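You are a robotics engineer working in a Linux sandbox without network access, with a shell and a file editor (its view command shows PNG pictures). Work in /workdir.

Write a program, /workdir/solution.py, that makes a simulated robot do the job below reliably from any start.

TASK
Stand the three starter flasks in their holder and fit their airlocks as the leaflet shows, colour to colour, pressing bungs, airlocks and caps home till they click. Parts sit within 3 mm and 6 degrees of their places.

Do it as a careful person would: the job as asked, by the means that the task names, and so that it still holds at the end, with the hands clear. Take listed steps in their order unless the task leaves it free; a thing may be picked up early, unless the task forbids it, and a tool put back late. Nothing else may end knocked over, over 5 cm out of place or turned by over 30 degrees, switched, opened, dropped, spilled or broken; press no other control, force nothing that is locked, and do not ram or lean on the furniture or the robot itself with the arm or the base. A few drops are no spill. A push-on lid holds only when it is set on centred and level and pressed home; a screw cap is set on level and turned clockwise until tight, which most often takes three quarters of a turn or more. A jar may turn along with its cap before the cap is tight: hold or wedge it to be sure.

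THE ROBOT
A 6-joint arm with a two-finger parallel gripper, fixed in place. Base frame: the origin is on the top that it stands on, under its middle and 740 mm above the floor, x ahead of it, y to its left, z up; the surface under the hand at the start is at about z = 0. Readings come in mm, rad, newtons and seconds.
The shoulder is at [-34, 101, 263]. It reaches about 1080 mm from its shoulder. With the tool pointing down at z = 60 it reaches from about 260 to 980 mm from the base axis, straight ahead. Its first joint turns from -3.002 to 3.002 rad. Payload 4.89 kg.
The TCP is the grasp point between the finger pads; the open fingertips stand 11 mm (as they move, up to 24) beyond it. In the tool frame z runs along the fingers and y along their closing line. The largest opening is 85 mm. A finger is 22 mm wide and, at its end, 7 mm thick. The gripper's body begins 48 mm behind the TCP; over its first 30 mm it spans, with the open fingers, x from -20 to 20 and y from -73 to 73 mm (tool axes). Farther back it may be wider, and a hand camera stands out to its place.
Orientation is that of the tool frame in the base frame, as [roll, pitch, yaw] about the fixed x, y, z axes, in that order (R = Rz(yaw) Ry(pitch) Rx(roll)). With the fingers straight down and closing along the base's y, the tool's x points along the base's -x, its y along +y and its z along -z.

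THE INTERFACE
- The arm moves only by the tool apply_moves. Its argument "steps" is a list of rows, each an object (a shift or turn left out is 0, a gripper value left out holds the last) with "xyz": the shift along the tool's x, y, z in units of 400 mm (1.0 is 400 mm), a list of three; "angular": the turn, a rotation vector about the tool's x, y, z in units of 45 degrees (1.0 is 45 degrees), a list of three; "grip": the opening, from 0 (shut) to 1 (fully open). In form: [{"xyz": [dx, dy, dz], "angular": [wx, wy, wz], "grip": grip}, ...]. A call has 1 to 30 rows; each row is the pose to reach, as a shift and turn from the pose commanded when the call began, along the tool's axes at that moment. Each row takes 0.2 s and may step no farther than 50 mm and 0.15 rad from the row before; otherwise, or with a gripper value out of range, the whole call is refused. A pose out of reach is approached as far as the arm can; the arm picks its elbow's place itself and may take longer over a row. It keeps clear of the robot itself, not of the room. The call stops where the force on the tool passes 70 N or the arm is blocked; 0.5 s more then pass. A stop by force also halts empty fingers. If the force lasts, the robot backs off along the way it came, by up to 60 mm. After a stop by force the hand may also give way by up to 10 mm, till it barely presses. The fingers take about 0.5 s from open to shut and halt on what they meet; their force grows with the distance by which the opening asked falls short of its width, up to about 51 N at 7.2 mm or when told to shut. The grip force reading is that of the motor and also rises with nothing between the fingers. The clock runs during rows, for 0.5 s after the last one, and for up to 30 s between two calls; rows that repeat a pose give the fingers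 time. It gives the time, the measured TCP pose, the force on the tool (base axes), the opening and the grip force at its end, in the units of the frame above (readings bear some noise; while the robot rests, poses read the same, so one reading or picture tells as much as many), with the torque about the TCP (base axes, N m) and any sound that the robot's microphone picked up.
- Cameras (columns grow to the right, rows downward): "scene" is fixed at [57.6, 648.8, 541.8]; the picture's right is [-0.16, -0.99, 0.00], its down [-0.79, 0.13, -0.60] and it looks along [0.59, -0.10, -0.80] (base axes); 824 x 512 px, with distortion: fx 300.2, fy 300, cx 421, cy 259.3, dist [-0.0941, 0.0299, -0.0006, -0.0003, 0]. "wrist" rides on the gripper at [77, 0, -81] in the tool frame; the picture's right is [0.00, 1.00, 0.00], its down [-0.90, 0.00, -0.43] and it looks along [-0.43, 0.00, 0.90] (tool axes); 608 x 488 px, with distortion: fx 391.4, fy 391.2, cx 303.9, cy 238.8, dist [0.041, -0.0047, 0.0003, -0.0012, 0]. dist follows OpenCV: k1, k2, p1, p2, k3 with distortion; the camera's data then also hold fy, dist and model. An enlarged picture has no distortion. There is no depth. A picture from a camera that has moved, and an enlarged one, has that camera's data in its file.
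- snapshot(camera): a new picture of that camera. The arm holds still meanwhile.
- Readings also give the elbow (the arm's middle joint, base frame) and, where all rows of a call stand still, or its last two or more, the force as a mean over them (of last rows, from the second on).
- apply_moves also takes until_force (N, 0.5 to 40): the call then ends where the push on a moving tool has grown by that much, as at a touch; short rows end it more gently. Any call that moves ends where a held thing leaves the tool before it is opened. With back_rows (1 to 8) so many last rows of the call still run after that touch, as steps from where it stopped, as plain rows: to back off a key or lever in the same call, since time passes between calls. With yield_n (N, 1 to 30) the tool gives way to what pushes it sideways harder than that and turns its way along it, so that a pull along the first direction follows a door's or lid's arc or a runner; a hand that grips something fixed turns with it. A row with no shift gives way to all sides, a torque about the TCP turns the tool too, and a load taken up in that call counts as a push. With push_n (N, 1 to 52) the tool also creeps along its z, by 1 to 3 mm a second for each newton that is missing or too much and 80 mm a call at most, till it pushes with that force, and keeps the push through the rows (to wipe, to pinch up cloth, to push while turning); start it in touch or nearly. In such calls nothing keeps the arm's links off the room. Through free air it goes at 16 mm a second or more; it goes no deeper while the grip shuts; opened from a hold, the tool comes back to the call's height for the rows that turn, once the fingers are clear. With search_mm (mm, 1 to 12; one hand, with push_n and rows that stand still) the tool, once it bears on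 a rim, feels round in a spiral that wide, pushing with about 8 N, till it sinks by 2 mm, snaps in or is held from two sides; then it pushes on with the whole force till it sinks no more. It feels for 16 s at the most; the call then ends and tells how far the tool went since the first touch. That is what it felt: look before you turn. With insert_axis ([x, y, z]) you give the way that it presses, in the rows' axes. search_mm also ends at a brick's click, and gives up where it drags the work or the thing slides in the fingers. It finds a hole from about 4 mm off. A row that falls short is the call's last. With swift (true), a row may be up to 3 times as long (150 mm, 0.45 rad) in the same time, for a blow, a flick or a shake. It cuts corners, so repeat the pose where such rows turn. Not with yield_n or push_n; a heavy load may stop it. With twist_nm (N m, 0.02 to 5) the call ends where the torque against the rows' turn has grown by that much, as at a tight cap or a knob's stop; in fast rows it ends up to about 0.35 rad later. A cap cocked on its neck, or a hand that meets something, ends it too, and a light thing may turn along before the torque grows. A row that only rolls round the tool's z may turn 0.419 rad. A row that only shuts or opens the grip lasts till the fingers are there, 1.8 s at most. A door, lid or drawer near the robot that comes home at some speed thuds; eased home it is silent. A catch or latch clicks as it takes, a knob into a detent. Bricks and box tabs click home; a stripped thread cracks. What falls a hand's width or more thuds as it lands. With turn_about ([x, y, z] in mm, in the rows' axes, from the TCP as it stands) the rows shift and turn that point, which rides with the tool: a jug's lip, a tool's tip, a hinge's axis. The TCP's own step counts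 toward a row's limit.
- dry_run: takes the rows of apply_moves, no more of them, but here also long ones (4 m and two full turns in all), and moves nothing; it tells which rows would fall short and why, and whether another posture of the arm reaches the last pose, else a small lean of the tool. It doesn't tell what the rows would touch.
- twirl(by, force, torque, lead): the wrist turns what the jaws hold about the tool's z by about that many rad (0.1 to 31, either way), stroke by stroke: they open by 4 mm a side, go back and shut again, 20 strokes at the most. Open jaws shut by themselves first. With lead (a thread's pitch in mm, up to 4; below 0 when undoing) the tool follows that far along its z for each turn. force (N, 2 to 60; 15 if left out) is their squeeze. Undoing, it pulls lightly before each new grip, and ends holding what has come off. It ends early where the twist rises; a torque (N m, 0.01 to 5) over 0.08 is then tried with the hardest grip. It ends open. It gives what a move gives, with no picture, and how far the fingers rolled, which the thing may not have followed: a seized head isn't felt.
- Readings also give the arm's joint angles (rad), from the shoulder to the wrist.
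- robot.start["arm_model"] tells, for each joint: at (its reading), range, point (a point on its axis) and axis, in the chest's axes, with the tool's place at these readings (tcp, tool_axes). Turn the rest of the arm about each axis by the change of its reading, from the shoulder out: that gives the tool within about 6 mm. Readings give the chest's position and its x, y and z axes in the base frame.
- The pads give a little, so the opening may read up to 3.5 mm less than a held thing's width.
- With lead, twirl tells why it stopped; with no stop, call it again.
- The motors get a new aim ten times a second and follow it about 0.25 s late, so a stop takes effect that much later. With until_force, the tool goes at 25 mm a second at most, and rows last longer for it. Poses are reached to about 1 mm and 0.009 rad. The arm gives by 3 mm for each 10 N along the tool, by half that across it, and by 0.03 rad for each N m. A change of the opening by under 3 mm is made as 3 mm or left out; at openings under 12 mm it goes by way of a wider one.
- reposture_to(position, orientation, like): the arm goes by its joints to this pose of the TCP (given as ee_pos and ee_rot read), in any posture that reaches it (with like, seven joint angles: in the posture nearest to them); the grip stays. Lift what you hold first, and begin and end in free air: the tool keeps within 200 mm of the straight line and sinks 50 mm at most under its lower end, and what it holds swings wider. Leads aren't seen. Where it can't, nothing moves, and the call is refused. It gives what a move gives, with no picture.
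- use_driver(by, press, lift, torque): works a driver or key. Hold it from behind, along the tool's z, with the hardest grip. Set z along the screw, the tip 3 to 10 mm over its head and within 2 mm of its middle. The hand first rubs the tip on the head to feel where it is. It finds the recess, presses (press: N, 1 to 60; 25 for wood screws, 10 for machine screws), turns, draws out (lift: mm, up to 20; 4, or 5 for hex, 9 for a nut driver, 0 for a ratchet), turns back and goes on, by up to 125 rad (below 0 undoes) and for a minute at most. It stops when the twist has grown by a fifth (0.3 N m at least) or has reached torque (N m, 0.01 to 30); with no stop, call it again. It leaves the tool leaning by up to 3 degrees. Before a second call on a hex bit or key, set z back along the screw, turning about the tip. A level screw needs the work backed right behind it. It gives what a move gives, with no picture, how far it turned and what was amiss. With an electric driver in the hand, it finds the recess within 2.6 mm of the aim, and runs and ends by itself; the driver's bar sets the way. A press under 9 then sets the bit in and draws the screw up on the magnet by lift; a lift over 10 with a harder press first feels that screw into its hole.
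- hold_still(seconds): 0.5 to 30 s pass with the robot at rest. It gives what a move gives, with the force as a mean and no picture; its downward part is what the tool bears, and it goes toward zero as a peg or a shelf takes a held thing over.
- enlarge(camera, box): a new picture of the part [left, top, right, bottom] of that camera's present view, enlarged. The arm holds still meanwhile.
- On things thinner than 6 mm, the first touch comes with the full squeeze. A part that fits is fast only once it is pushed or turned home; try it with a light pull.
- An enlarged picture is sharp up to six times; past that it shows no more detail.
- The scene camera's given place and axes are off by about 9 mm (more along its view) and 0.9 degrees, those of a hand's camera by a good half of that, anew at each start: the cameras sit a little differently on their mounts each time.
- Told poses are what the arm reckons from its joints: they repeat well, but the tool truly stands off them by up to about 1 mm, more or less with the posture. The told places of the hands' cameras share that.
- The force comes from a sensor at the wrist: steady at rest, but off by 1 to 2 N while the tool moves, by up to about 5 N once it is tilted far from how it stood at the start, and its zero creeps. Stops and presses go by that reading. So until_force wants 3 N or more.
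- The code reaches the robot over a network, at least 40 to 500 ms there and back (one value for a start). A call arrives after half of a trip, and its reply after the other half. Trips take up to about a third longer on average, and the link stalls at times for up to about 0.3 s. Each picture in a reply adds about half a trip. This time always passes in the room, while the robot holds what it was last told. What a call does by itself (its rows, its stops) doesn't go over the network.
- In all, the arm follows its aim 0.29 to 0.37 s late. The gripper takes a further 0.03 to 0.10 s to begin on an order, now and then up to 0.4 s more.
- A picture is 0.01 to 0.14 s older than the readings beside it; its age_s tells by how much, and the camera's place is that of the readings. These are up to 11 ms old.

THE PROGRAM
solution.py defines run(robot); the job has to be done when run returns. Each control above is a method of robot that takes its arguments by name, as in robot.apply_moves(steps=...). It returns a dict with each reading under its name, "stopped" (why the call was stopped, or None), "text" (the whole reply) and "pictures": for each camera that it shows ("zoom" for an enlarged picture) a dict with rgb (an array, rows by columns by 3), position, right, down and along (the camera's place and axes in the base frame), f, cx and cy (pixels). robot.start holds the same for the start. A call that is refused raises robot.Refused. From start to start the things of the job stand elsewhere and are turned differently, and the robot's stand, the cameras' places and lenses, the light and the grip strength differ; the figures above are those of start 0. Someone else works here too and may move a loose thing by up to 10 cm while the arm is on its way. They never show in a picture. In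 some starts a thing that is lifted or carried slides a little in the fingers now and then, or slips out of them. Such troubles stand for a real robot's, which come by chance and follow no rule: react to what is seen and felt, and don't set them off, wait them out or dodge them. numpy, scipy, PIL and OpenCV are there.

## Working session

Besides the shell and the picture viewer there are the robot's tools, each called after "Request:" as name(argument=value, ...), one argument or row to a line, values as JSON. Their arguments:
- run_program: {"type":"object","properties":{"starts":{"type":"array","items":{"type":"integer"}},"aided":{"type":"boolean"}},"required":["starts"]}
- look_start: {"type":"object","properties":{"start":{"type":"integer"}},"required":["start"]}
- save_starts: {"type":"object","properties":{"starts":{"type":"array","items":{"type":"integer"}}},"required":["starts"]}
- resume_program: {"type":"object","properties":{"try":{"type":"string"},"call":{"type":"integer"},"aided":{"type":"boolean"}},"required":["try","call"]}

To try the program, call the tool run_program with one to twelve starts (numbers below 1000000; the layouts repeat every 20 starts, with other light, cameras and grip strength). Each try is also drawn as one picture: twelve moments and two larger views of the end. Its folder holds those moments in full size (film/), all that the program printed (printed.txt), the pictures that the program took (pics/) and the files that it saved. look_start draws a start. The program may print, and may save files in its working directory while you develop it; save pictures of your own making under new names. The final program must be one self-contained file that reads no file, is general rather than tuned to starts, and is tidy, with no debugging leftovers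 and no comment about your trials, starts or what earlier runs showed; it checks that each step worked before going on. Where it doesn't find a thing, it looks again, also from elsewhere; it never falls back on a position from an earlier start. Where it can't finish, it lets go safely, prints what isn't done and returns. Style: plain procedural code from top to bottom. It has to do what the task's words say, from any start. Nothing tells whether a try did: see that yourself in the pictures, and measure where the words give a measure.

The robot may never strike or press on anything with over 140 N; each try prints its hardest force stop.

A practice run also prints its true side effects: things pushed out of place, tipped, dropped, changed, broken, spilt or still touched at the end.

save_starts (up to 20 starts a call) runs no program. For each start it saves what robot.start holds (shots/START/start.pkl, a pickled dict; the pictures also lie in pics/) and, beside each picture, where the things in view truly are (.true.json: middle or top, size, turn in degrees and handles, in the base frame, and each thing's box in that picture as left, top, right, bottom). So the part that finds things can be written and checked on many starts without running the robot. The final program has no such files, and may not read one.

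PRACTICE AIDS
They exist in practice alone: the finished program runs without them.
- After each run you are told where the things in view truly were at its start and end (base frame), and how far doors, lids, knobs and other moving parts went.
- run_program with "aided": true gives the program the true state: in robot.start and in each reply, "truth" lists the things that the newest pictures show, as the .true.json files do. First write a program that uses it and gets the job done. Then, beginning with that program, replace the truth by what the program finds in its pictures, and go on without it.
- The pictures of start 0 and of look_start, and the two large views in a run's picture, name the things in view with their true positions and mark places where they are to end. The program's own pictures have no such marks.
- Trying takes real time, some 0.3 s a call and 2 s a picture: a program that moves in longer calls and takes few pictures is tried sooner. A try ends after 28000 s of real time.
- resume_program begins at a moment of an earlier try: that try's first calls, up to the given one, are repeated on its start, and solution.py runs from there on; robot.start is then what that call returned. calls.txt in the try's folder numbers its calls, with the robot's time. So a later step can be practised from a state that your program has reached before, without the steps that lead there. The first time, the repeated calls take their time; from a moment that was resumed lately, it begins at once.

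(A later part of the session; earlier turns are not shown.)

```bash
cd /workdir; cat dev/p5_job.py
```

```text
# ---------------------------------------------------------------- looking about

# Places on the bench, in the holder's axes, whose views together cover it.
BENCH_VIEWS = ((-240, -130), (30, -140), (300, -130), (300, 210), (30, 130), (-240, 210))
SEEN = 0.3  # the least likeness of a part that is where it is thought to be


def view(target, distance, earlier=(), along=None):
    """A list with a picture of a place, taken from another side than the earlier ones; empty if there is no way."""
    sides = [unit(camera(pic)[0] - target) for pic in earlier]
    for nearness in (1, 0.8):
        try:
            travel(*viewpoint(target, nearness * distance, sides, along))
        except Trouble:
            continue
        return [take_picture()]
    return []


def view_bench(earlier=()):
    places = [to_world(S.holder, (x, y, 0)) for x, y in BENCH_VIEWS]
    pics = []
    while places:
        nearest = int(np.argmin([np.linalg.norm(place - S.p) for place in places]))
        pics += view(places.pop(nearest), 480, earlier)
    return pics


def locate_holder():
    """Find the holder from afar, with either camera and from ever higher up, and then from close by."""
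    for attempt in range(6):
        name = ("scene", "wrist")[attempt % 2]
        slide(np.r_[S.p[:2], max(S.p[2], 360 + 20 * attempt)], step=ROW_MM)
        far = classify(prepare(S.robot.snapshot(camera=name)["pictures"][name], name == "wrist"), S.cast)
        fit, S.holder = find_holder([far])
        if fit > 0.1:
            adjust([far], [on_table(S.holder)], (4, 3, 2))
            close = view(S.holder["o"], 480)
            fit, S.holder = find_holder(close or [far], cell=5.0)
            if fit > 0.25:
                adjust(close or [far], [on_table(S.holder, 20)], (14, 8, 4) if close else (4, 3, 2))
                return close
    raise Trouble("the holder was not found")


def calibrate_camera(pics):
    """Find how the camera sits on the hand from views of the holder; begin anew from other guesses while few edges fit."""
    first, fits = dict(S.holder), []
    for attempt in range(10):
        S.mount = S.random.normal(size=6) * MOUNT_DOUBT * (attempt > 0)
        S.holder.update(first)
        fitting = adjust(pics, [on_table(S.holder)], (22, 14, 8, 6, 3, 2), calibrate=True)[0]
        fits.append((fitting, S.mount, dict(S.holder)))
        if fitting > 180 * len(pics):
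            break
    _, S.mount, S.holder = max(fits, key=lambda fit: fit[0])
    S.mount_slack = 2.0


def survey():
    """Find the holder, the parts and the fixtures, and how the camera sits on the hand."""
    close = locate_holder()
    S.doubt = 15.0
    wide = view_bench()
    for _ in range(2):
        close += view(S.holder["o"], 340, close)
    pics = wide + close
    if len(pics) < 2:
        raise Trouble("the arm could not look over the bench")
    S.cast = measure_cast(pics)
    for pic in pics:
        classify(pic, S.cast)
    calibrate_camera(pics)
    find_fixtures(pics)
    S.parts = [dict(new_thing(kind, colour, S.holder["o"], np.eye(3)), state="lost", failures=0, moves=0)
               for kind in ("flask", "bung", "cap", "airlock", "bell") for colour in COLOURS]
    found = [part for part in S.parts if find_part(pics, part)]
    adjust(pics, [on_table(S.holder)] + [at_rest(part) for part in found], (4, 3, 2), calibrate=True)
    if len(found) < len(S.parts):
        pics += view_bench(wide)
        for part in S.parts:
            if part["state"] == "lost":
                find_part(pics, part)
    S.keep_out, S.doubt = BENCH_GEAR, 0.0


def look_along(part):
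    """See which way round a bell or a cap is, from one of its ends."""
    if part["kind"] in ("bell", "cap"):
        for pic in view(middle_of(part), 280, along=axis_of(part)):
            adjust([pic], [at_rest(part)], (10, 5, 3, 2))
            tell_ends(pic, part)


def search(part, fallen=True):
    """Look for a part round the place where it was, on its seat if it was over that, and then all over the bench."""
    last, part["state"] = middle_of(part), "lost"
    pics = []
    for distance in (400, 340, 440):
        pics += view(last * (1, 1, 0), distance, pics)
        if len(pics) > 1 and find_part(pics, part, last, fallen):
            break
    else:
        over_seat = np.linalg.norm(to_local(seat_of(part), last)[:2]) < 50
        if not (over_seat and find_on_seat(part) or find_part(view_bench(pics) + pics, part, None, True)):
            raise Trouble("it was not found")
    if part["state"] == "fitted":
        centre_bell(part)
    else:
        look_along(part)


def shows_bell(pics, seat):
    """Whether the white top of a bell shows inside an airlock; it stands out most in blue light."""
    rings = to_world(seat, [circle(r, length_of(seat), 24) for r in (1.5, 3, 4.5, 6, 15)])
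    blue = np.array([sample(pic["rgb"], project(pic, rings))[..., 2] for pic in pics])
    return np.percentile(blue[:, :-1], 15) > min(1.14 * np.median(blue[:, -1]), 238)


def bell_offset(part):
    """How far a bell stands off the middle of its airlock, in an enlarged view down that; None if it doesn't show."""
    seat = seat_of(part)
    for pic in (pic for distance in (200, 240, 175) for pic in view(on_axis(seat, 50), distance, along=axis_of(seat))):
        box = np.tile(project(pic, on_axis(seat, 50)), 2) + (-65, -52, 65, 52)
        box = np.clip(box, 0, np.tile(pic["outside"].shape[::-1], 2)).astype(int).tolist()
        zoom = prepare(S.robot.enlarge(camera="wrist", box=box)["pictures"]["zoom"], True)
        rim = find_circles(zoom, seat, ((17.05, ENTRY["bell"], 1),), 25)[1]
        fit, top = find_circles(zoom, dict(seat, o=seat["o"] + rim), ((9, 42, 1), (11, 40, 1), (8, 42, -1), (10, 41, -1)), 8)
        glaring = np.median(sample(zoom["rgb"], project(zoom, to_world(seat, circle(5, 42, 24)))[None])) > 248
        if fit > (0.58 if glaring else 0.95):  # a glare hides the inner one of its two edges
            for thing in column(part["colour"]):
                thing["o"] = thing["o"] + rim
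            return top
    return None


def find_on_seat(part):
    """See whether a part has dropped onto its own seat."""
    if part["kind"] == "flask" or part_named(STEPS[STEPS.index(part["kind"]) - 1], part["colour"])["state"] != "fitted":
        return False
    seat = seat_of(part)
    pics = view(on_axis(seat, length_of(seat)), 240)
    if part["kind"] == "bell":
        part.update(seat, state="fitted" if pics and shows_bell(pics, seat) else "lost")
    elif pics:
        pics += view(middle_of(seat), 240, pics)
        part.update(seat, o=on_axis(seat, ENTRY[part["kind"]] / 2), state="seated")
        adjust(pics, [freedom([part], part["o"], seat["R"], (1, 1, 6), (0.05, 0.05, 0))], (16, 8, 4, 2))
        if weigh(*likeness(pics, part)) < SEEN:
            part["state"] = "lost"
    return part["state"] != "lost"


def look_again(part, sightings=1):
    """See in a new picture whether a loose part is still where it was seen, and else find it anew.

    The more often it was seen there, the less likeness it takes to believe that."""
    pics, before = [take_picture()], dict(part)

    def has_stayed():
        return all(np.linalg.norm(on_axis(part, h) - on_axis(before, h)) < 5 for h in (0, length_of(part)))

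    adjust(pics, [at_rest(part)], (12, 6, 3, 2))
    if weigh(*likeness(pics, part)) < SEEN - 0.12 * sightings * has_stayed():
        part.update(before)
        fallen = part["kind"] != "airlock" and not is_upright(part)
        if fallen or not find_part(pics, part, middle_of(part)):
            search(part, fallen)
            return False
    if has_stayed():
        tell_ends(pics[0], part)
    return has_stayed()


def measure_column(pics, colour, lean=0.003):
    parts = column(colour)
    adjust(pics, [freedom(parts, parts[0]["o"], np.eye(3), (0.7, 0.7, 0.2), (lean, lean, 0))], (8, 4, 2, 2))


def look_at_load(part, goal):
    """Measure in one picture how the held part sits in the fingers and where the things stand that it goes into.

    That it has slid down or swung between the fingers is believed only where this fits the picture clearly better."""
    pics, start, grip = [take_picture()], dict(part), on_axis(part, S.grasp["height"])
    down_the_neck = part["kind"] == "flask" and unit(camera(pics[0])[0] - grip) @ axis_of(part) > 0.9  # shows no height
    slid, swung = 0 if down_the_neck else 0.92, 0.95 if S.grasp["tries"] > 1 else 0.77
    fits = []
    for drop, swing, belief in ((0, 0, 1), (5, 0, slid), (10, 0, slid), (2, 0.14, swung), (2, -0.14, swung)):
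        pivot, twist, shift = grip - drop * UP, turn(swing * S.R[:, 1]), 3 if drop else 1.5
        part.update(o=pivot + twist @ (start["o"] - grip), R=twist @ start["R"])
        group = freedom([part], pivot, S.R, (shift, 0.5, shift), (0.005, 0.06 if swing else 0.005, 0.005))
        fits.append((belief * (adjust(pics, [group], (12, 6, 3, 2))[0] + 20), dict(part)))
    part.update(max(fits, key=lambda fit: fit[0])[1])
    S.grasp.update(o=(part["o"] - S.p) @ S.R, R=S.R.T @ part["R"])
    if goal["state"] == "fitted" and part["kind"] != "flask":
        measure_column(pics, part["colour"])


# ---------------------------------------------------------------- handling

GIVE = np.array([0.2, 0.2, 0.4])  # mm for each N, along the tool's axes
ENTRY = {"flask": 16.0, "bung": 20.0, "airlock": 28.0, "bell": 60.0, "cap": 9.0}  # how far a part goes into or over its seat
PLAY = {"bung": 2.0, "airlock": 1.1, "cap": 0.9}  # how far off its seat a part still finds its way
PRESS = 62.0  # the hardest push for a click


def fills_hand(grasp):
    return max(grasp["width"] - 12, 4) < S.width < grasp["width"] + 5


def check_hold():
    if not fills_hand(S.grasp):
        raise Trouble("it slipped from the fingers")


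def back_off():
    """Leave the close quarters that the hand has gone into."""
    way, S.way_out = S.way_out, None
    if way is not None:
        slide(S.aim_p + way, step=17)


def pick_up(part, goals):
    """Take a part in a grasp that suits one of the goals; gives that goal."""
    for sightings in range(1, 7):
        plan = plan_move(part, goals)
        if plan is None:
            raise Trouble("there is no room to take it")
        grasp, pick, goal = plan
        p, R = hand_pose(part, grasp, pick["spin"])
        S.opening = pick["opening"]
        travel(p + pick["away"], R)
        if look_again(part, sightings):
            break
    else:
        raise Trouble("it is not where it was seen")
    p, R = hand_pose(part, grasp, pick["spin"])
    steer(p + 0.5 * pick["away"], R, step=18)
    S.way_out = pick["away"]
    if not steer(p, R, until_force=8):
        raise Trouble("the fingers met something")
    set_opening(0)
    if not fills_hand(grasp):
        set_opening(pick["opening"])
        raise Trouble("the fingers did not take it")
    shift, twist = (p - S.p) @ S.R * (1, 0, 1), turn(turn_vector(S.R.T @ R) * (0, 1, 0))  # the pads set the rest right
    S.grasp = dict(grasp, o=twist @ grasp["o"] + shift, R=twist @ grasp["R"], tries=0, origin=dict(part))
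    S.held, S.way_out, part["state"] = part, HOVER * pick["out"], "held"
    back_off()
    check_hold()
    return goal


def bring(pose, *heights, **options):
    """Take the held part straight to one height over a pose after the other, with the least turn of the hand."""
    R = align(axis_of(S.held), axis_of(pose)) @ S.R
    out = axis_of(pose) if pose["state"] == "fitted" else UP
    poses = [(S.aim_p, S.aim_R)]
    for height in heights:
        p = pose["o"] + height * out - R @ S.grasp["o"]
        poses += straight(*poses[-1], p + S.aim_p - S.p, R @ S.R.T @ S.aim_R, 20)
    return send(poses[1:], **options)


def carry(part, goal):
    """Bring the held part over its goal, true to it by sight; gives the pose at which to let go, and the way off."""
    S.grasp["tries"] += 1
    for _ in range(4 if goal["state"] == "fitted" else 1):
        pose = release_pose(S.grasp, seat_of(part) if goal["state"] == "fitted" else goal)
        place = plan_reach(part, pose, S.grasp)
        if place is None:
            raise Trouble("there is no room to put it down")
        p, R = hand_pose(pose, S.grasp, place["spin"])
        travel(p + HOVER * place["out"], R)
        check_hold()
        before = part["o"]
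        look_at_load(part, goal)
        if np.linalg.norm(part["o"] - before) < 5:
            break
    S.way_out = HOVER * place["out"]
    return release_pose(S.grasp, seat_of(part) if goal["state"] == "fitted" else goal), place


def height_over(pose):
    return (S.held["o"] - pose["o"]) @ axis_of(pose)


def press(seat, rest):
    """Press along a seat's axis, harder step by step and with no force across it, till it clicks."""
    axis = axis_of(seat)
    for force in np.linspace(0, PRESS, 9)[1:]:
        if S.clicked or not slide(S.aim_p + S.R @ (GIVE * ((S.force - rest - force * axis) @ S.R))):
            break
        if S.held is not None and not S.clicked and (S.force - rest) @ axis > 13 and height_over(seat) > 9:
            raise Trouble("it did not go in")


def feel_in(part, seat):
    """Lower the held part into its seat. Where it meets the rim, try the likeliest spot that is left."""
    entry, play = ENTRY[part["kind"]], PLAY[part["kind"]]
    grid = grid_of((-8, -4), (8.1, 4.1), 0, 1 / 3).reshape(-1, 3)
    chances = np.exp(-np.linalg.norm(grid / (1.5, 0.8, 1), axis=1))  # the fingers hold it truest along their closing line
    nearby = np.exp(-(np.linalg.norm(grid[:, None] - grid, axis=-1) / play) ** 4)
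    spots = seat["o"] + grid[:, :2] @ [np.cross(S.R[:, 1], axis_of(seat)), S.R[:, 1]]
    for _ in range(12):
        spot = dict(seat, o=spots[np.argmax(nearby @ chances)])
        bring(spot, height_over(seat) + 1.5, height_over(seat) + 1, -6, until_force=5)
        check_hold()
        if S.clicked or height_over(seat) < entry - 4:
            return
        if height_over(seat) > entry + 6:
            break
        chances *= 1 - 0.9 * nearby[np.linalg.norm(spots - part["o"], axis=1).argmin()]
    raise Trouble("it did not go in")


def settle(seat):
    """A flask has sixteen flats and sinks deepest at one turn for each: set it down at several turns to find that.

    Where it has to lean, its foot is swung to the pocket's wall on the low side as it goes down."""
    axis, pivot, p, R = axis_of(seat), S.held["o"], S.aim_p, S.aim_R
    swing = turn(0.35 * np.cross(axis, UP))

    def height_at(spin, deepest):
        twist = turn(spin * axis)
        turned, lifted = pivot + twist @ (p - pivot), S.aim_p + (p - S.aim_p) @ axis * axis
        send([(lifted, S.aim_R)] * 2 + straight(lifted, S.aim_R, turned, twist @ R, 20)
             + [(turned - depth * axis, twist @ R) for depth in (0, 7, 12)]
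             + [(turned - depth * axis, swing @ twist @ R) for depth in (13, 15, 18, deepest, deepest)])
        check_hold()
        return height_over(seat)

    for sweep in range(3):
        spins, heights = (np.array([-3, -1, 1, 3]) + sweep % 2) * np.pi / 64, []
        for spin in spins:
            heights.append(height_at(spin, 19))
            if axis[2] > 0.999 and len(heights) > 1 and max(heights[-2:]) < min(heights[-2:] + [1]) + 0.4:
                return  # twice it came down equally far: it stands on the pocket's floor
        for spin in (np.angle(-np.array(heights) @ np.exp(16j * spins)) / 16, spins[np.argmin(heights)]):
            if height_at(spin, 21) < min(heights) + 0.5:
                return


def hang_bell(part, pose):
    """Lower a bell into its airlock and true it up there: it lands without a hop only if it falls square.

    The hand turns in coarse steps, so it is rocked a little till it comes to rest true."""
    if not (bring(seat_of(part), ENTRY["bell"] + 4, 40, until_force=4) and bring(pose, 3, until_force=4)):
        return
    for attempt in range(30):
        error = np.cross(axis_of(part), axis_of(pose))
        if np.linalg.norm(error) < 0.0012 + 0.0001 * attempt:
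            break
        R = turn(error / (1.5 + attempt / 2)) @ S.aim_R
        send([(S.aim_p, turn(0.03 * unit(S.random.normal(size=3))) @ R), (S.aim_p, R)])
    slide(S.aim_p + pose["o"] - part["o"], until_force=4)


def walk_bell(part, offset, shift, uphill):
    """Shift a bell in its airlock as one walks a barrel: the edge of one fingertip tips it and turns it about its rim."""
    seat, (p, R) = seat_of(part), plan_walk(part, shift, uphill)
    axis, S.opening = axis_of(seat), ONE_FINGER
    aside = unit(np.cross(np.cross(R[:, 1], axis), axis))  # the way in which it is tipped
    travel(p + HOVER * axis, R)
    steer(p + 22 * axis, R)
    rest, S.way_out = S.force, HOVER * axis
    if steer(p + 5 * axis, R, until_force=3) and steer(p + axis, R, until_force=3):
        for _ in range(9):
            if (S.force - rest) @ axis < 2:
                slide(S.aim_p - 0.7 * axis)
        rim, p, R = seat["o"] + offset + 11 * aside, S.aim_p + 1.6 * aside, S.aim_R
        twists = turn(np.outer((0, 0.25, 0.5, 0.75, 1, 1), np.cross(shift, aside) @ axis / 11 * axis))
        send([(p - 0.8 * aside, R)] + [(rim + twist @ (p - rim), twist @ R) for twist in twists])
        slide(S.aim_p - 1.6 * aside + 1.5 * axis, step=0.7)
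    back_off()


def centre_bell(part):
    """A bell lies loose in its airlock: bring it to the middle if it has landed well off that."""
    for attempt in range(6):
        offset = bell_offset(part)
        if offset is None or np.linalg.norm(offset) < 1.7 + 0.15 * attempt:
            return
        walk_bell(part, offset, -2.7 * unit(offset), uphill=attempt % 3 < 2)
    raise Trouble("it may stand off the middle of its airlock")


def flask_offset(flask):
    """How far a flask's foot stands off the middle of its pocket, seen against the holder in the same pictures."""
    pics = view(on_axis(flask, 40), 300)
    pics += view(on_axis(flask, 40), 300, pics)
    if not pics:
        raise Trouble("there is no place to look at it from")
    parts = freedom(column(flask["colour"]), flask["o"], np.eye(3), (2, 2, 0.2), (0.002, 0.002, 0))
    adjust(pics, [on_table(S.holder, 0.7), parts], (8, 4, 2, 2))
    return (flask["o"] - to_world(S.holder, (pocket_x(flask["colour"]), 0, 0))) * (1, 1, 0)


def centre_flask(flask):
    """Pressing parts onto a flask can shift it into a corner of its pocket: slide it back, each time a little farther."""
    for attempt in range(5):
        offset = flask_offset(flask)
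        if np.linalg.norm(offset) < 2:
            return
        p, R, way, away = plan_push(flask, -offset)
        start, S.opening = p - (np.linalg.norm(offset) + 3) * way, 0.0
        travel(start + away, R)
        steer(start + 0.3 * away, R, step=18)
        S.way_out = away
        if steer(start, R, until_force=4):
            steer(p + (0.5 + 0.7 * attempt) * way, R, step=1, until_force=6)
        slide(S.aim_p - 3 * way, step=1)
        back_off()
    raise Trouble("it may stand off the middle of its pocket")


def lower():
    """Lower the held part plumb till it touches."""
    slide(S.aim_p - (to_world(S.held, skin(S.held))[:, 2].min() + 8) * UP, step=17, until_force=4)


def let_go(place):
    """Open the fingers and draw back."""
    S.held["state"] = "loose"
    S.held = S.grasp = None
    set_opening(place["opening"])
    S.way_out = place["away"]
    back_off()


def check_column(part):
    """See that a part stands where it belongs, on a flask that stands in its pocket."""
    kind, part["state"] = part["kind"], "fitted"
    pics, expected = [take_picture()], middle_of(part)
    measure_column(pics, part["colour"], {"flask": 0.008, "bung": 0.02}.get(kind, 0.003))
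    if kind == "flask" and np.linalg.norm(middle_of(part) - expected) > min(3 + part["failures"], 6):
        part["state"] = "loose"
        raise Trouble("it does not stand well in its pocket")
    if not (shows_bell(pics, part) if kind == "bell" else colour_shown(pics[0], part) > 0.2):
        part["state"] = "loose"
        raise Trouble("it is not to be seen in its place")


def fit(part):
    """Take a part to its seat, press it home and check it."""
    kind = part["kind"]
    if S.held is None:
        pick_up(part, [seat_of(part)])
    seat, place = carry(part, seat_of(part))
    bring(seat_of(part), ENTRY[kind] + 5)
    rest, S.clicked = S.force, False
    if kind == "bell":
        hang_bell(part, seat)
    elif kind == "flask":
        if not bring(seat, ENTRY[kind] + 4, ENTRY[kind] - 5, until_force=8):
            raise Trouble("it did not go in")
        bring(seat, ENTRY[kind])
        settle(seat)
    else:
        feel_in(part, seat)
        press(seat, rest)
    if kind != "bell":
        slide(S.p)  # ease off without dragging it aside
    check_hold()
    if kind == "bell" and height_over(seat) > 4:
        raise Trouble("it did not go in")
    let_go(place)
    part.update(seat_of(part), state="seated")
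    if kind in ("flask", "bell") or S.clicked:
        check_column(part)
    if kind == "bell":
        centre_bell(part)


def press_down(part):
    """Press a part that is seen to rest on its seat home with the fingertips."""
    part["state"] = "lost"
    if not find_on_seat(part):
        raise Trouble("it is not on its seat")
    seat = seat_of(part)
    pushes = grasps_for(part, [(HOLDS[part["kind"]][0][0], length_of(part), 0, (0, 12, 24, 36, 48), 0)])
    ways = [(push, way) for push in pushes if (way := plan_reach(part, seat, push))]
    if not ways:
        raise Trouble("there is no room to press it")
    push, way = min(ways, key=lambda pair: pair[0]["cost"] + pair[1]["cost"])
    p, R = hand_pose(seat, push, way["spin"])
    S.opening = 25.0
    travel(p + HOVER * axis_of(seat), R)
    rest, S.clicked, S.way_out = S.force, False, way["away"]
    steer(p - 5 * axis_of(seat), R, until_force=5)
    press(seat, rest)
    slide(S.p + 6 * axis_of(seat))
    back_off()
    if not S.clicked:
        raise Trouble("it did not click")
    part.update(seat)
    check_column(part)


def move_aside(part):
    """Put a part down on a free spot of the table, or else back where it was taken from."""
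    spots = free_spots(part)
    if S.held is None:
        spots = [pick_up(part, spots)]
    ways = [(spot, dict(spot, o=spot["o"] + lift * UP)) for lift in (0, 10) for spot in spots + [S.grasp["origin"]]]
    spot, over = next((way for way in ways if plan_reach(part, way[1], S.grasp)), ways[0])
    _, place = carry(part, over)
    if angle_between(axis_of(part), axis_of(spot)) < 0.15:  # the hand has no room to follow a wider swing
        bring(spot, 26)
    lower()
    check_hold()
    let_go(place)
    part.update(spot, failures=part["failures"], moves=part["moves"] + 1)
    look_again(part)
    look_along(part)


def make_room(part):
    """Move a part aside if that is easy, and else the nearest loose one that can be taken."""
    part["failures"] += 1
    gaps = [(distance_to(part, to_world(other, skin(other))).min(), other) for other in S.parts
            if other["state"] == "loose" and other is not part and other["moves"] < 2]
    neighbours = [(other, np.inf) for gap, other in sorted(gaps, key=lambda pair: pair[0]) if gap < 70]
    for other, most in [(part, 140)] + neighbours + [(part, np.inf)]:
        if plan_move(other, free_spots(other), most) is not None:
            return move_aside(other)
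    raise Trouble("there is no room to take it")


def recover(part):
    """After a step has failed, get the hand clear; a part that it doesn't hold has to be looked for anew."""
    if S.held is not None and not fills_hand(S.grasp):
        part, S.held, S.grasp = S.held, None, None
        S.way_out = 40 * UP
    back_off()
    if S.held is None and part["state"] not in ("seated", "fitted"):
        part["state"] = "lost"


# ---------------------------------------------------------------- the job

TRIES = 10
FAULTS = (Trouble, ValueError, cv2.error)  # a measurement can also fail for want of anything to measure


def begin(robot):
    S.robot, S.held, S.grasp, S.way_out, S.clicked, S.opening = robot, None, None, None, False, 85.0
    S.fixtures, S.parts, S.faces = [], [], {}
    S.keep_out, S.doubt = BENCH_GEAR + UNSEEN, 35.0  # the doubt about where the wall is
    S.mount, S.mount_slack, S.cast = np.zeros(6), 7.0, np.zeros((2, 2))
    S.random = np.random.default_rng(0)
    note(robot.start)
    S.aim_p, S.aim_R = S.p, S.R
    wrist = robot.start["pictures"]["wrist"]
    S.camera_place = (np.array(wrist["position"]) - S.p) @ S.R
    S.camera_axes = turn(turn_vector(np.array([wrist["right"], wrist["down"], wrist["along"]]) @ S.R))


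def given_up(part):
    """Whether this part, or one that goes under it, has failed too often."""
    return any(other["colour"] == part["colour"] and other["state"] != "fitted" and other["failures"] >= TRIES
               and STEPS.index(other["kind"]) <= STEPS.index(part["kind"]) for other in S.parts)


def next_part():
    """The part to fit next: of the first step that isn't done, the one whose seat is farthest off."""
    for kind in STEPS:
        waiting = [part for part in S.parts if part["kind"] == kind and part["state"] != "fitted" and not given_up(part)]
        if waiting:
            return max(waiting, key=lambda part: (part["state"] in ("held", "seated"), np.linalg.norm(seat_of(part)["o"][:2])))
    return None


def work():
    """Fit one part after the other, and deal with whatever comes between."""
    for _ in range(100):
        part = next_part()
        if part is None and S.held is None or S.held is not None and S.held["failures"] > TRIES + 2:
            return
        lost = [other for other in S.parts if other["state"] == "lost" and not given_up(other)]
        blocking = [other for other in S.parts if other["state"] == "loose" and other["failures"] < TRIES
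                    and is_in_the_way(other)]
        if S.held is not None:
            again = S.held is part and not blocking and S.grasp["tries"] < 3 and S.grasp["firm"]
            part, action = S.held, fit if again else move_aside
        elif lost:
            part, action = lost[0], search
        elif part["state"] == "seated":
            action = press_down
        elif blocking:
            part, action = blocking[0], make_room
        else:
            plan = plan_move(part, [seat_of(part)], np.inf if part["failures"] else 200)
            action = make_room if plan is None or part["failures"] % 5 == 4 else fit
        try:
            action(part)
        except FAULTS as trouble:
            print(f"{name_of(part)}: {trouble}")
            part["failures"] += 1
            recover(part)


def standing_flasks():
    return [part for part in S.parts if (part["kind"], part["state"]) == ("flask", "fitted")]


def true_up():
    """See to it that the flasks that stand plumb are still in the middle of their pockets."""
    for flask in standing_flasks():
        if axis_of(flask)[2] > 0.999 and S.held is None:
            try:
                centre_flask(flask)
            except FAULTS as trouble:
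                print(f"{name_of(flask)}: {trouble}")
                back_off()


def finish():
    """Set down whatever is still held, take the hand clear and look the work over."""
    if S.held is not None:
        lower()
        let_go({"opening": 70, "away": -STAND_OFF * S.R[:, 2]})
    pics = view(on_axis(S.holder, 150), 430)
    if not pics:
        slide(S.aim_p + 100 * UP)
    for colour in COLOURS:
        if pics and column(colour):
            measure_column(pics, colour)
            top = max(column(colour), key=lambda part: part["o"][2])
            if colour_shown(pics[0], top) < 0.2:
                top["state"] = "lost"


def report():
    left = [f"{colour} {kind}" for kind in STEPS for colour in COLOURS
            if not S.parts or part_named(kind, colour)["state"] != "fitted"]
    print("Not done: " + ", ".join(left) if left else "All three flasks stand in the holder with their airlocks fitted.")
    for flask in standing_flasks():
        place = to_world(S.holder, (pocket_x(flask["colour"]), 0, POCKET_FLOOR + length_of(flask) / 2))
        off, lean = np.linalg.norm(middle_of(flask) - place), np.degrees(angle_between(axis_of(flask), UP))
        if off > 3:
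            print(f"The {name_of(flask)} leans by {lean:.1f} degrees in its pocket; its middle is {off:.1f} mm off its place.")


def run(robot):
    begin(robot)
    try:
        survey()
        work()
        true_up()
    except FAULTS as trouble:
        print(f"Stopped: {trouble}.")
    if S.parts:
        finish()
    report()
```

```bash
cd /workdir; cat dev/p1_geometry.py; sed -n 296,316p dev/p3_vision.py
```

```text
"""Stand three flasks in their holder, then fit bungs, airlocks, bells and caps, colour to colour.

Lengths are in mm, angles in rad, forces in N. A thing is a dict with its kind, its colour and its
pose: "o" is the middle of its lower end and "R" its axes, of which z runs up through it.
"""
import itertools
import types

import cv2
import numpy as np
from scipy.sparse.csgraph import dijkstra
from scipy.spatial.transform import Rotation

S = types.SimpleNamespace()  # what is known of the robot and the bench
UP = np.array([0.0, 0.0, 1.0])
COLOURS = ("red", "yellow", "blue")


class Trouble(Exception):
    """A step did not work."""


# ---------------------------------------------------------------- shapes of the things

# Each part is a stack of cones: (lower height, its radius, upper height, its radius, how it looks).
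CONES = {
    "flask": [(0, 36, 10, 42.5, "glass"), (10, 42.5, 59.5, 29.45, "glass"), (59.5, 29.45, 81.6, 22.95, "colour"),
              (81.6, 22.95, 103, 17, "glass"), (103, 17, 140, 18.5, "glass")],
    "bung": [(0, 12.3, 6.8, 14.55, "colour"), (6.8, 14.55, 21, 14.55, "colour"), (21, 19.5, 31, 19.5, "colour"),
             (31, 19.5, 32, 18.5, "colour")],
    "airlock": [(0, 3.45, 8, 4.65, "grey"), (8, 4.65, 28, 4.65, "grey"), (28, 9.6, 35, 17, "grey"),
                (35, 17.65, 48.8, 17.65, "colour"), (48.8, 17.05, 94, 17.05, "grey")],
    "bell": [(0, 11, 40, 11, "grey"), (40, 11, 42, 9, "grey")],
    "cap": [(0, 20.2, 11, 20.2, "colour"), (11, 20.2, 12, 19.2, "colour")],
}
# The outline that the hand keeps clear of: (heights, radii).
OUTLINE = {
    "flask": ((0, 8, 14, 103, 140), (36, 42.5, 42.5, 19, 19)),
    "bung": ((0, 18, 32), (14, 19.5, 19.5)),
    "airlock": ((0, 25, 33, 94), (4.5, 5, 17, 17)),
    "bell": ((0, 42), (11, 11)),
    "cap": ((0, 12), (20.2, 20.2)),
}
# A part on its side: (the rise of its axis, the height of its lower end's middle).
LYING = {"flask": (-0.18, 43.6), "bung": (0.33, 11.3), "airlock": (0, 17), "bell": (0, 11), "cap": (0, 20.2)}
ASKEW_FLASK = [(0, 42.5), (0.62, 29.3), (1.15, 14.7)]  # the same where it is propped up or rests on its foot's bevel
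PITCH, POCKET_FLOOR, HOLDER_TOP = 108.0, 6.0, 22.0
STAND_SIZE = np.array([184.0, 56.0, 36.0])
LEAFLET_WIDTH, LEAFLET_LENGTH, LEAFLET_LEAN = 420.0, 297.0, 0.47
# The holder's x runs from red to blue and its y toward the wall. The arm stays short of the wall
# and above the gear that stands at both ends of the bench: boxes as (low corner, high corner).
WALL = 440.0
BENCH_GEAR = [((470, -30, 0), (640, 160, 106)), ((640, -20, 0), (1300, 440, 275)),
              ((-1100, -360, 0), (-600, 0, 250))]
UNSEEN = [((-420, -350, 0), (640, 440, 150)), ((-340, 240, 0), (300, 440, 275))]  # until it has been looked at
WORK_AREA = ((-470.0, -345.0), (530.0, 430.0))


def unit(v):
    return v / np.linalg.norm(v, axis=-1, keepdims=True)


def turn(rotation_vector):
    return Rotation.from_rotvec(rotation_vector).as_matrix()


def turn_vector(R):
    return Rotation.from_matrix(R).as_rotvec()


def angle_between(a, b):
    return np.arccos(np.clip(np.sum(unit(a) * unit(b), -1), -1, 1))


def align(a, b):
    """The smallest turn that takes direction a to direction b."""
    normal = np.cross(a, b)
    if np.linalg.norm(normal) < 1e-9:
        normal = np.cross(a, [0.6, 0.48, 0.64])
    return turn(unit(normal) * angle_between(a, b))


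def level(yaw):
    return np.array([np.cos(yaw), np.sin(yaw), 0.0])


def rising(heading, rise):
    return np.cos(rise) * heading + np.sin(rise) * UP


def new_thing(kind, colour, o, R):
    return {"kind": kind, "colour": colour, "o": np.array(o, float), "R": R, "state": "loose"}


def known_things():
    """All things whose place is known, but for the bells that are inside their airlocks."""
    return [S.holder] + S.fixtures + [part for part in S.parts if part["state"] != "lost"
                                      and (part["kind"], part["state"]) != ("bell", "fitted")]


def name_of(thing):
    return "bell" if thing["kind"] == "bell" else f"{thing['colour']} {thing['kind']}"


def axis_of(thing):
    return thing["R"][:, 2]


def is_upright(thing):
    return bool(axis_of(thing)[2] > 0.95)


def yaw_of(thing):
    return np.arctan2(thing["R"][1, 0], thing["R"][0, 0])


def length_of(thing):
    return OUTLINE[thing["kind"]][0][-1]


def on_axis(thing, height):
    return thing["o"] + height * axis_of(thing)


def middle_of(thing):
    return on_axis(thing, length_of(thing) / 2)


def turned_round(thing):
    """The same thing with its ends exchanged."""
    return dict(thing, o=on_axis(thing, length_of(thing)), R=thing["R"] * (1, -1, -1))


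def to_world(thing, points):
    return thing["o"] + np.asarray(points, float) @ thing["R"].T


def to_local(thing, points):
    return (points - thing["o"]) @ thing["R"]


def circle(radius, height, count):
    a = np.arange(count) * 2 * np.pi / count
    return np.stack([radius * np.cos(a), radius * np.sin(a), np.full(count, float(height))], 1)


def pocket_x(colour):
    return (COLOURS.index(colour) - 1) * PITCH


def box_distance(points, low, high):
    d = np.maximum(np.asarray(low) - points, points - np.asarray(high))
    return np.linalg.norm(np.maximum(d, 0), axis=-1) + np.minimum(d.max(-1), 0)


def distance_to(thing, points):
    """About how far the points lie outside a thing."""
    p = to_local(thing, points)
    if thing["kind"] == "holder":
        block = box_distance(p, (-163, -69, -20), (163, 55, HOLDER_TOP))
        brackets = box_distance(p, (-185, -20, -20), (185, 20, 12))
        across = np.hypot(p[..., 0] - PITCH * np.clip(np.round(p[..., 0] / PITCH), -1, 1), p[..., 1])
        return np.maximum(np.minimum(block, brackets), np.minimum(41 - across, p[..., 2] - POCKET_FLOOR))
    if thing["kind"] == "stand":
        return box_distance(p, STAND_SIZE * (-0.5, -0.5, -1), STAND_SIZE * (0.5, 0.5, 1))
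    if thing["kind"] == "leaflet":
        block = box_distance(p, (-LEAFLET_WIDTH / 2 - 4, -6, -20), (LEAFLET_WIDTH / 2 + 4, 200, 270))
        return np.maximum(block, p[..., 2] * np.sin(LEAFLET_LEAN) - p[..., 1] * np.cos(LEAFLET_LEAN) - 6)
    heights, radii = OUTLINE[thing["kind"]]
    out = np.hypot(p[..., 0], p[..., 1]) - np.interp(p[..., 2], heights, radii)
    beyond = np.maximum(-p[..., 2], p[..., 2] - heights[-1])
    return np.hypot(np.maximum(out, 0), np.maximum(beyond, 0)) + np.minimum(np.maximum(out, beyond), 0)


def is_on_bench(place, rolled):
    """Whether a part can be at a place: over the table, farther along its front if it has rolled, and not in the
    robot's foot, the gear or the leaflet's pictures."""
    bench = to_local(S.holder, place)
    more = np.array([130.0 * (rolled and bench[1] < 0), 0])
    return (np.all(bench[:2] > WORK_AREA[0] - more) and np.all(bench[:2] < WORK_AREA[1] + more)
            and np.linalg.norm(place[:2]) > 135 and all(box_distance(bench, *box) > 0 for box in BENCH_GEAR)
            and all(distance_to(thing, place) > -10 for thing in S.fixtures if thing["kind"] == "leaflet"))


def skin(thing):
    """Points on a part's surface, in its own axes."""
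    heights, radii = OUTLINE[thing["kind"]]
    levels = np.union1d(heights, np.arange(0, heights[-1], 24))
    return np.vstack([circle(np.interp(h, heights, radii), h, 12) for h in levels])


# ---------------------------------------------------------------- the arm

SHOULDER = np.array([60.0, 0.0, 263.0])
UPPER_ARM, FOREARM, SIDE_OFFSET, WRIST_OFFSET, TOOL_LENGTH = 425.0, 392.0, 134.0, 100.0, 242.0
PLATE = ((-135, -215, 67), (152, 132, 102))  # overhangs the robot's foot
JOINT_LOW = np.array([-2.9, -1.6, 0.16, -1.1, 0.35, -2.98])
JOINT_HIGH = np.array([2.9, 1.9, 2.73, 4.7, 2.79, 2.98])
# Balls that cover the links: (along the upper arm, along the forearm, sideways, along the wrist, radius).
ARM_BALLS = np.array(
    [(x, 0, 138, 0, 56) for x in range(85, 426, 68)]
    + [(425, 0, n, 0, 58) for n in (50, 95)]
    + [(425, x, 7, 0, 46) for x in range(0, 393, 49)]
    + [(425, x, 10, 0, 66) for x in range(147, 393, 35)]
    + [(425, 392, 50, 0, 45), (425, 392, 95, 0, 44)]
    + [(425, 392, 134, u, 45) for u in (-20, 20, 60, 100)], float)


def arm_axes(q):
    """For rows of joint angles: the directions of the links, the TCP and the tool's axes."""
    base, shoulder, elbow, pitch, swing, roll = (q[:, i:i + 1] for i in range(6))
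    ahead = np.hstack([np.cos(base), np.sin(base), 0 * base])
    side = np.cross(UP, ahead)
    upper = np.sin(shoulder) * ahead + np.cos(shoulder) * UP
    fore = np.sin(shoulder + elbow) * ahead + np.cos(shoulder + elbow) * UP
    wrist = np.cos(shoulder + elbow - pitch) * ahead - np.sin(shoulder + elbow - pitch) * UP
    z = np.cos(swing) * side + np.sin(swing) * np.cross(side, wrist)
    x = -wrist * np.cos(roll) - np.cross(z, wrist) * np.sin(roll)
    p = SHOULDER + UPPER_ARM * upper + FOREARM * fore + SIDE_OFFSET * side + WRIST_OFFSET * wrist + TOOL_LENGTH * z
    return np.stack([upper, fore, side, wrist], 1), p, np.stack([x, np.cross(z, x), z], -1)


def joints_for(p, R):
    """Joint angles for rows of tool poses, with the elbow up; they are out of range where a pose is out of reach."""
    x, z = R[..., 0], R[..., 2]
    w = p - TOOL_LENGTH * z - SHOULDER
    with np.errstate(invalid="ignore"):
        base = np.arctan2(w[..., 1], w[..., 0]) - np.arcsin(SIDE_OFFSET / np.hypot(w[..., 0], w[..., 1]))
    ahead = np.stack([np.cos(base), np.sin(base), 0 * base], -1)
    dip = np.arctan2(-np.sum(z * ahead, -1), -z[..., 2])
    wrist = np.cos(dip)[..., None] * ahead - np.sin(dip)[..., None] * UP
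    out, up = np.sum((w - WRIST_OFFSET * wrist) * ahead, -1), (w - WRIST_OFFSET * wrist)[..., 2]
    elbow = np.arccos(np.clip((out ** 2 + up ** 2 - UPPER_ARM ** 2 - FOREARM ** 2) / (2 * UPPER_ARM * FOREARM), -1, 1))
    shoulder = np.arctan2(out, up) - np.arctan2(FOREARM * np.sin(elbow), UPPER_ARM + FOREARM * np.cos(elbow))
    swing = angle_between(z, np.cross(UP, ahead))
    roll = np.arctan2(np.sum(np.cross(x, wrist) * z, -1), -np.sum(wrist * x, -1))
    q = np.stack([base, shoulder, elbow, shoulder + elbow - dip, swing, roll], -1)
    centre = (JOINT_LOW + JOINT_HIGH) / 2
    return (q - centre + np.pi) % (2 * np.pi) - np.pi + centre


def in_range(q):
    return np.all((q >= JOINT_LOW) & (q <= JOINT_HIGH), -1)


def elbow_room(q):
    """For rows of joint angles: how much nearer to the wall the elbow, which stands out sideways, may come.

    The arm is mounted so that it can always turn while its upper arm stands upright."""
    housing = to_local(S.holder, SHOULDER + (UPPER_ARM, 0, 188, 0) @ arm_axes(q)[0])
    return max(WALL - S.doubt - 66, to_local(S.holder, SHOULDER)[1] + 189) - housing[:, 1]


def fingertip(opening):
    """How far the fingertips stand beyond the TCP."""
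    return np.interp(opening, (0, 20, 30, 41, 60, 85), (23.7, 24, 23.3, 22.2, 18.6, 11))


def hand_balls(opening):
    """Balls that cover the hand, as (x, y, z, radius) in the tool's axes; the 24 of the fingers come first."""
    y, z = opening / 2, fingertip(opening)
    fingers = [(x * (11 - r), side * (y + r), z - back, r) for side in (-1, 1) for x in (-1, 0, 1)
               for back, r in ((3, 3.2), (9, 5.6), (19, 6.8), (31, 7))]
    links = [(x, side * (y + out), z - back, r) for side in (-1, 1) for x in (-7, 7)
             for out, back, r in ((11, 42, 11), (19, 54, 13))]
    knuckles = [(x, side * 44, depth, 19) for side in (-1, 1) for x in (-4, 4) for depth in (-62, -92)]
    body = [(0, 0, -72, 26), (0, 0, -105, 41), (0, 0, -140, 43), (0, 0, -175, 44), (0, 0, -215, 44), (0, 0, -262, 45),
            (82, 0, -92, 28), (50, 0, -110, 24), (-36, 0, -88, 22), (-36, 0, -104, 22)]
    return np.array(fingers + links + knuckles + body, float)


def clearance(q, opening, held=None, touching=()):
    """For rows of joint angles: how far the fingers and their load stay from all that they aren't meant to be
    touching, and how far the rest of the arm stays from everything."""
    links, p, R = arm_axes(q)
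    hand = hand_balls(opening)
    fine = 24
    if held is not None:
        points = to_world(held, skin(held))
        hand = np.vstack([np.c_[points, np.zeros(len(points))], hand])
        fine += len(points)
    hand_points = p[:, None] + hand[:, :3] @ R.transpose(0, 2, 1)
    arm_points = SHOULDER + ARM_BALLS[:, :4] @ links
    points = np.concatenate([hand_points, arm_points], 1)
    radii = np.r_[hand[:, 3], ARM_BALLS[:, 4]]

    # Gaps count several times over where the hand has to come close: to the table, and to what it handles.
    bench = to_local(S.holder, points)
    d = points[..., 2] - radii
    d[:, :fine] = 4 * d[:, :fine] + 2
    d = np.minimum(d, WALL - S.doubt - bench[..., 1] - radii)
    for low, high in S.keep_out:
        d = np.minimum(d, box_distance(bench, low, high) - radii)
    foot = np.maximum(np.hypot(points[..., 0], points[..., 1]) - 155, points[..., 2] - 70)
    mast = np.hypot(points[..., 0] + 90, points[..., 1] + 170) - 35
    d = np.minimum(d, np.minimum.reduce([foot, box_distance(points, *PLATE), mast]) - radii)
    for thing in known_things():
        if thing is not S.held:
            handled = any(thing is other for other in touching)
            near = points[..., 2] - radii < (330 if thing["kind"] == "leaflet" else thing["o"][2] + 200)
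            near[:, :fine] &= not handled
            gaps = distance_to(thing, points[near]) - radii[np.nonzero(near)[1]]
            d[near] = np.minimum(d[near], gaps * (3 if handled and thing["kind"] in CONES else 1))

    own = np.r_[:fine:5, fine:len(hand)]
    gaps = np.linalg.norm(hand_points[:, own, None] - arm_points[:, None, :16], axis=-1)
    gaps = (gaps - hand[own, 3, None] - ARM_BALLS[:16, 4]).min((1, 2))
    pedestal = (np.hypot(hand_points[..., 0] - SHOULDER[0], hand_points[..., 1]) - 75 - hand[:, 3]).min(1)
    return d[:, :fine].min(1), np.minimum.reduce([d[:, fine:].min(1), gaps - 6, pedestal])
            fitting[i] = np.sum(abs(misfit[owners == i]) < 1.2)
        if calibrate:
            S.mount = moved[-6:].copy()
    return fitting


def find_circles(pic, pose, circles, contrast):
    """How well and how far off a pose's axis these circles fit best: (radius, height, 1 for an edge or -1 for none)."""
    shifts = grid_of((-5.4, -5.4), (5.5, 5.5), 0, 0.2).reshape(-1, 1, 3)
    rgb, fits = cv2.GaussianBlur(pic["rgb"], (0, 0), 1.2), 0
    for radius, height, sign in circles:
        inside, outside = (sample(rgb, project(pic, to_world(pose, shifts + circle(radius + step, height, 72))))
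                           for step in (-0.35, 0.35))
        fits = fits + sign * np.tanh(np.linalg.norm(inside - outside, axis=-1) / contrast).mean(1)
    return fits.max(), pose["R"] @ shifts[fits.argmax(), 0]


# ---------------------------------------------------------------- finding things

def top_view(pics, images, grid):
    """The mean of the pictures' images at the points of a grid in space; 0 where none of them sees."""
```

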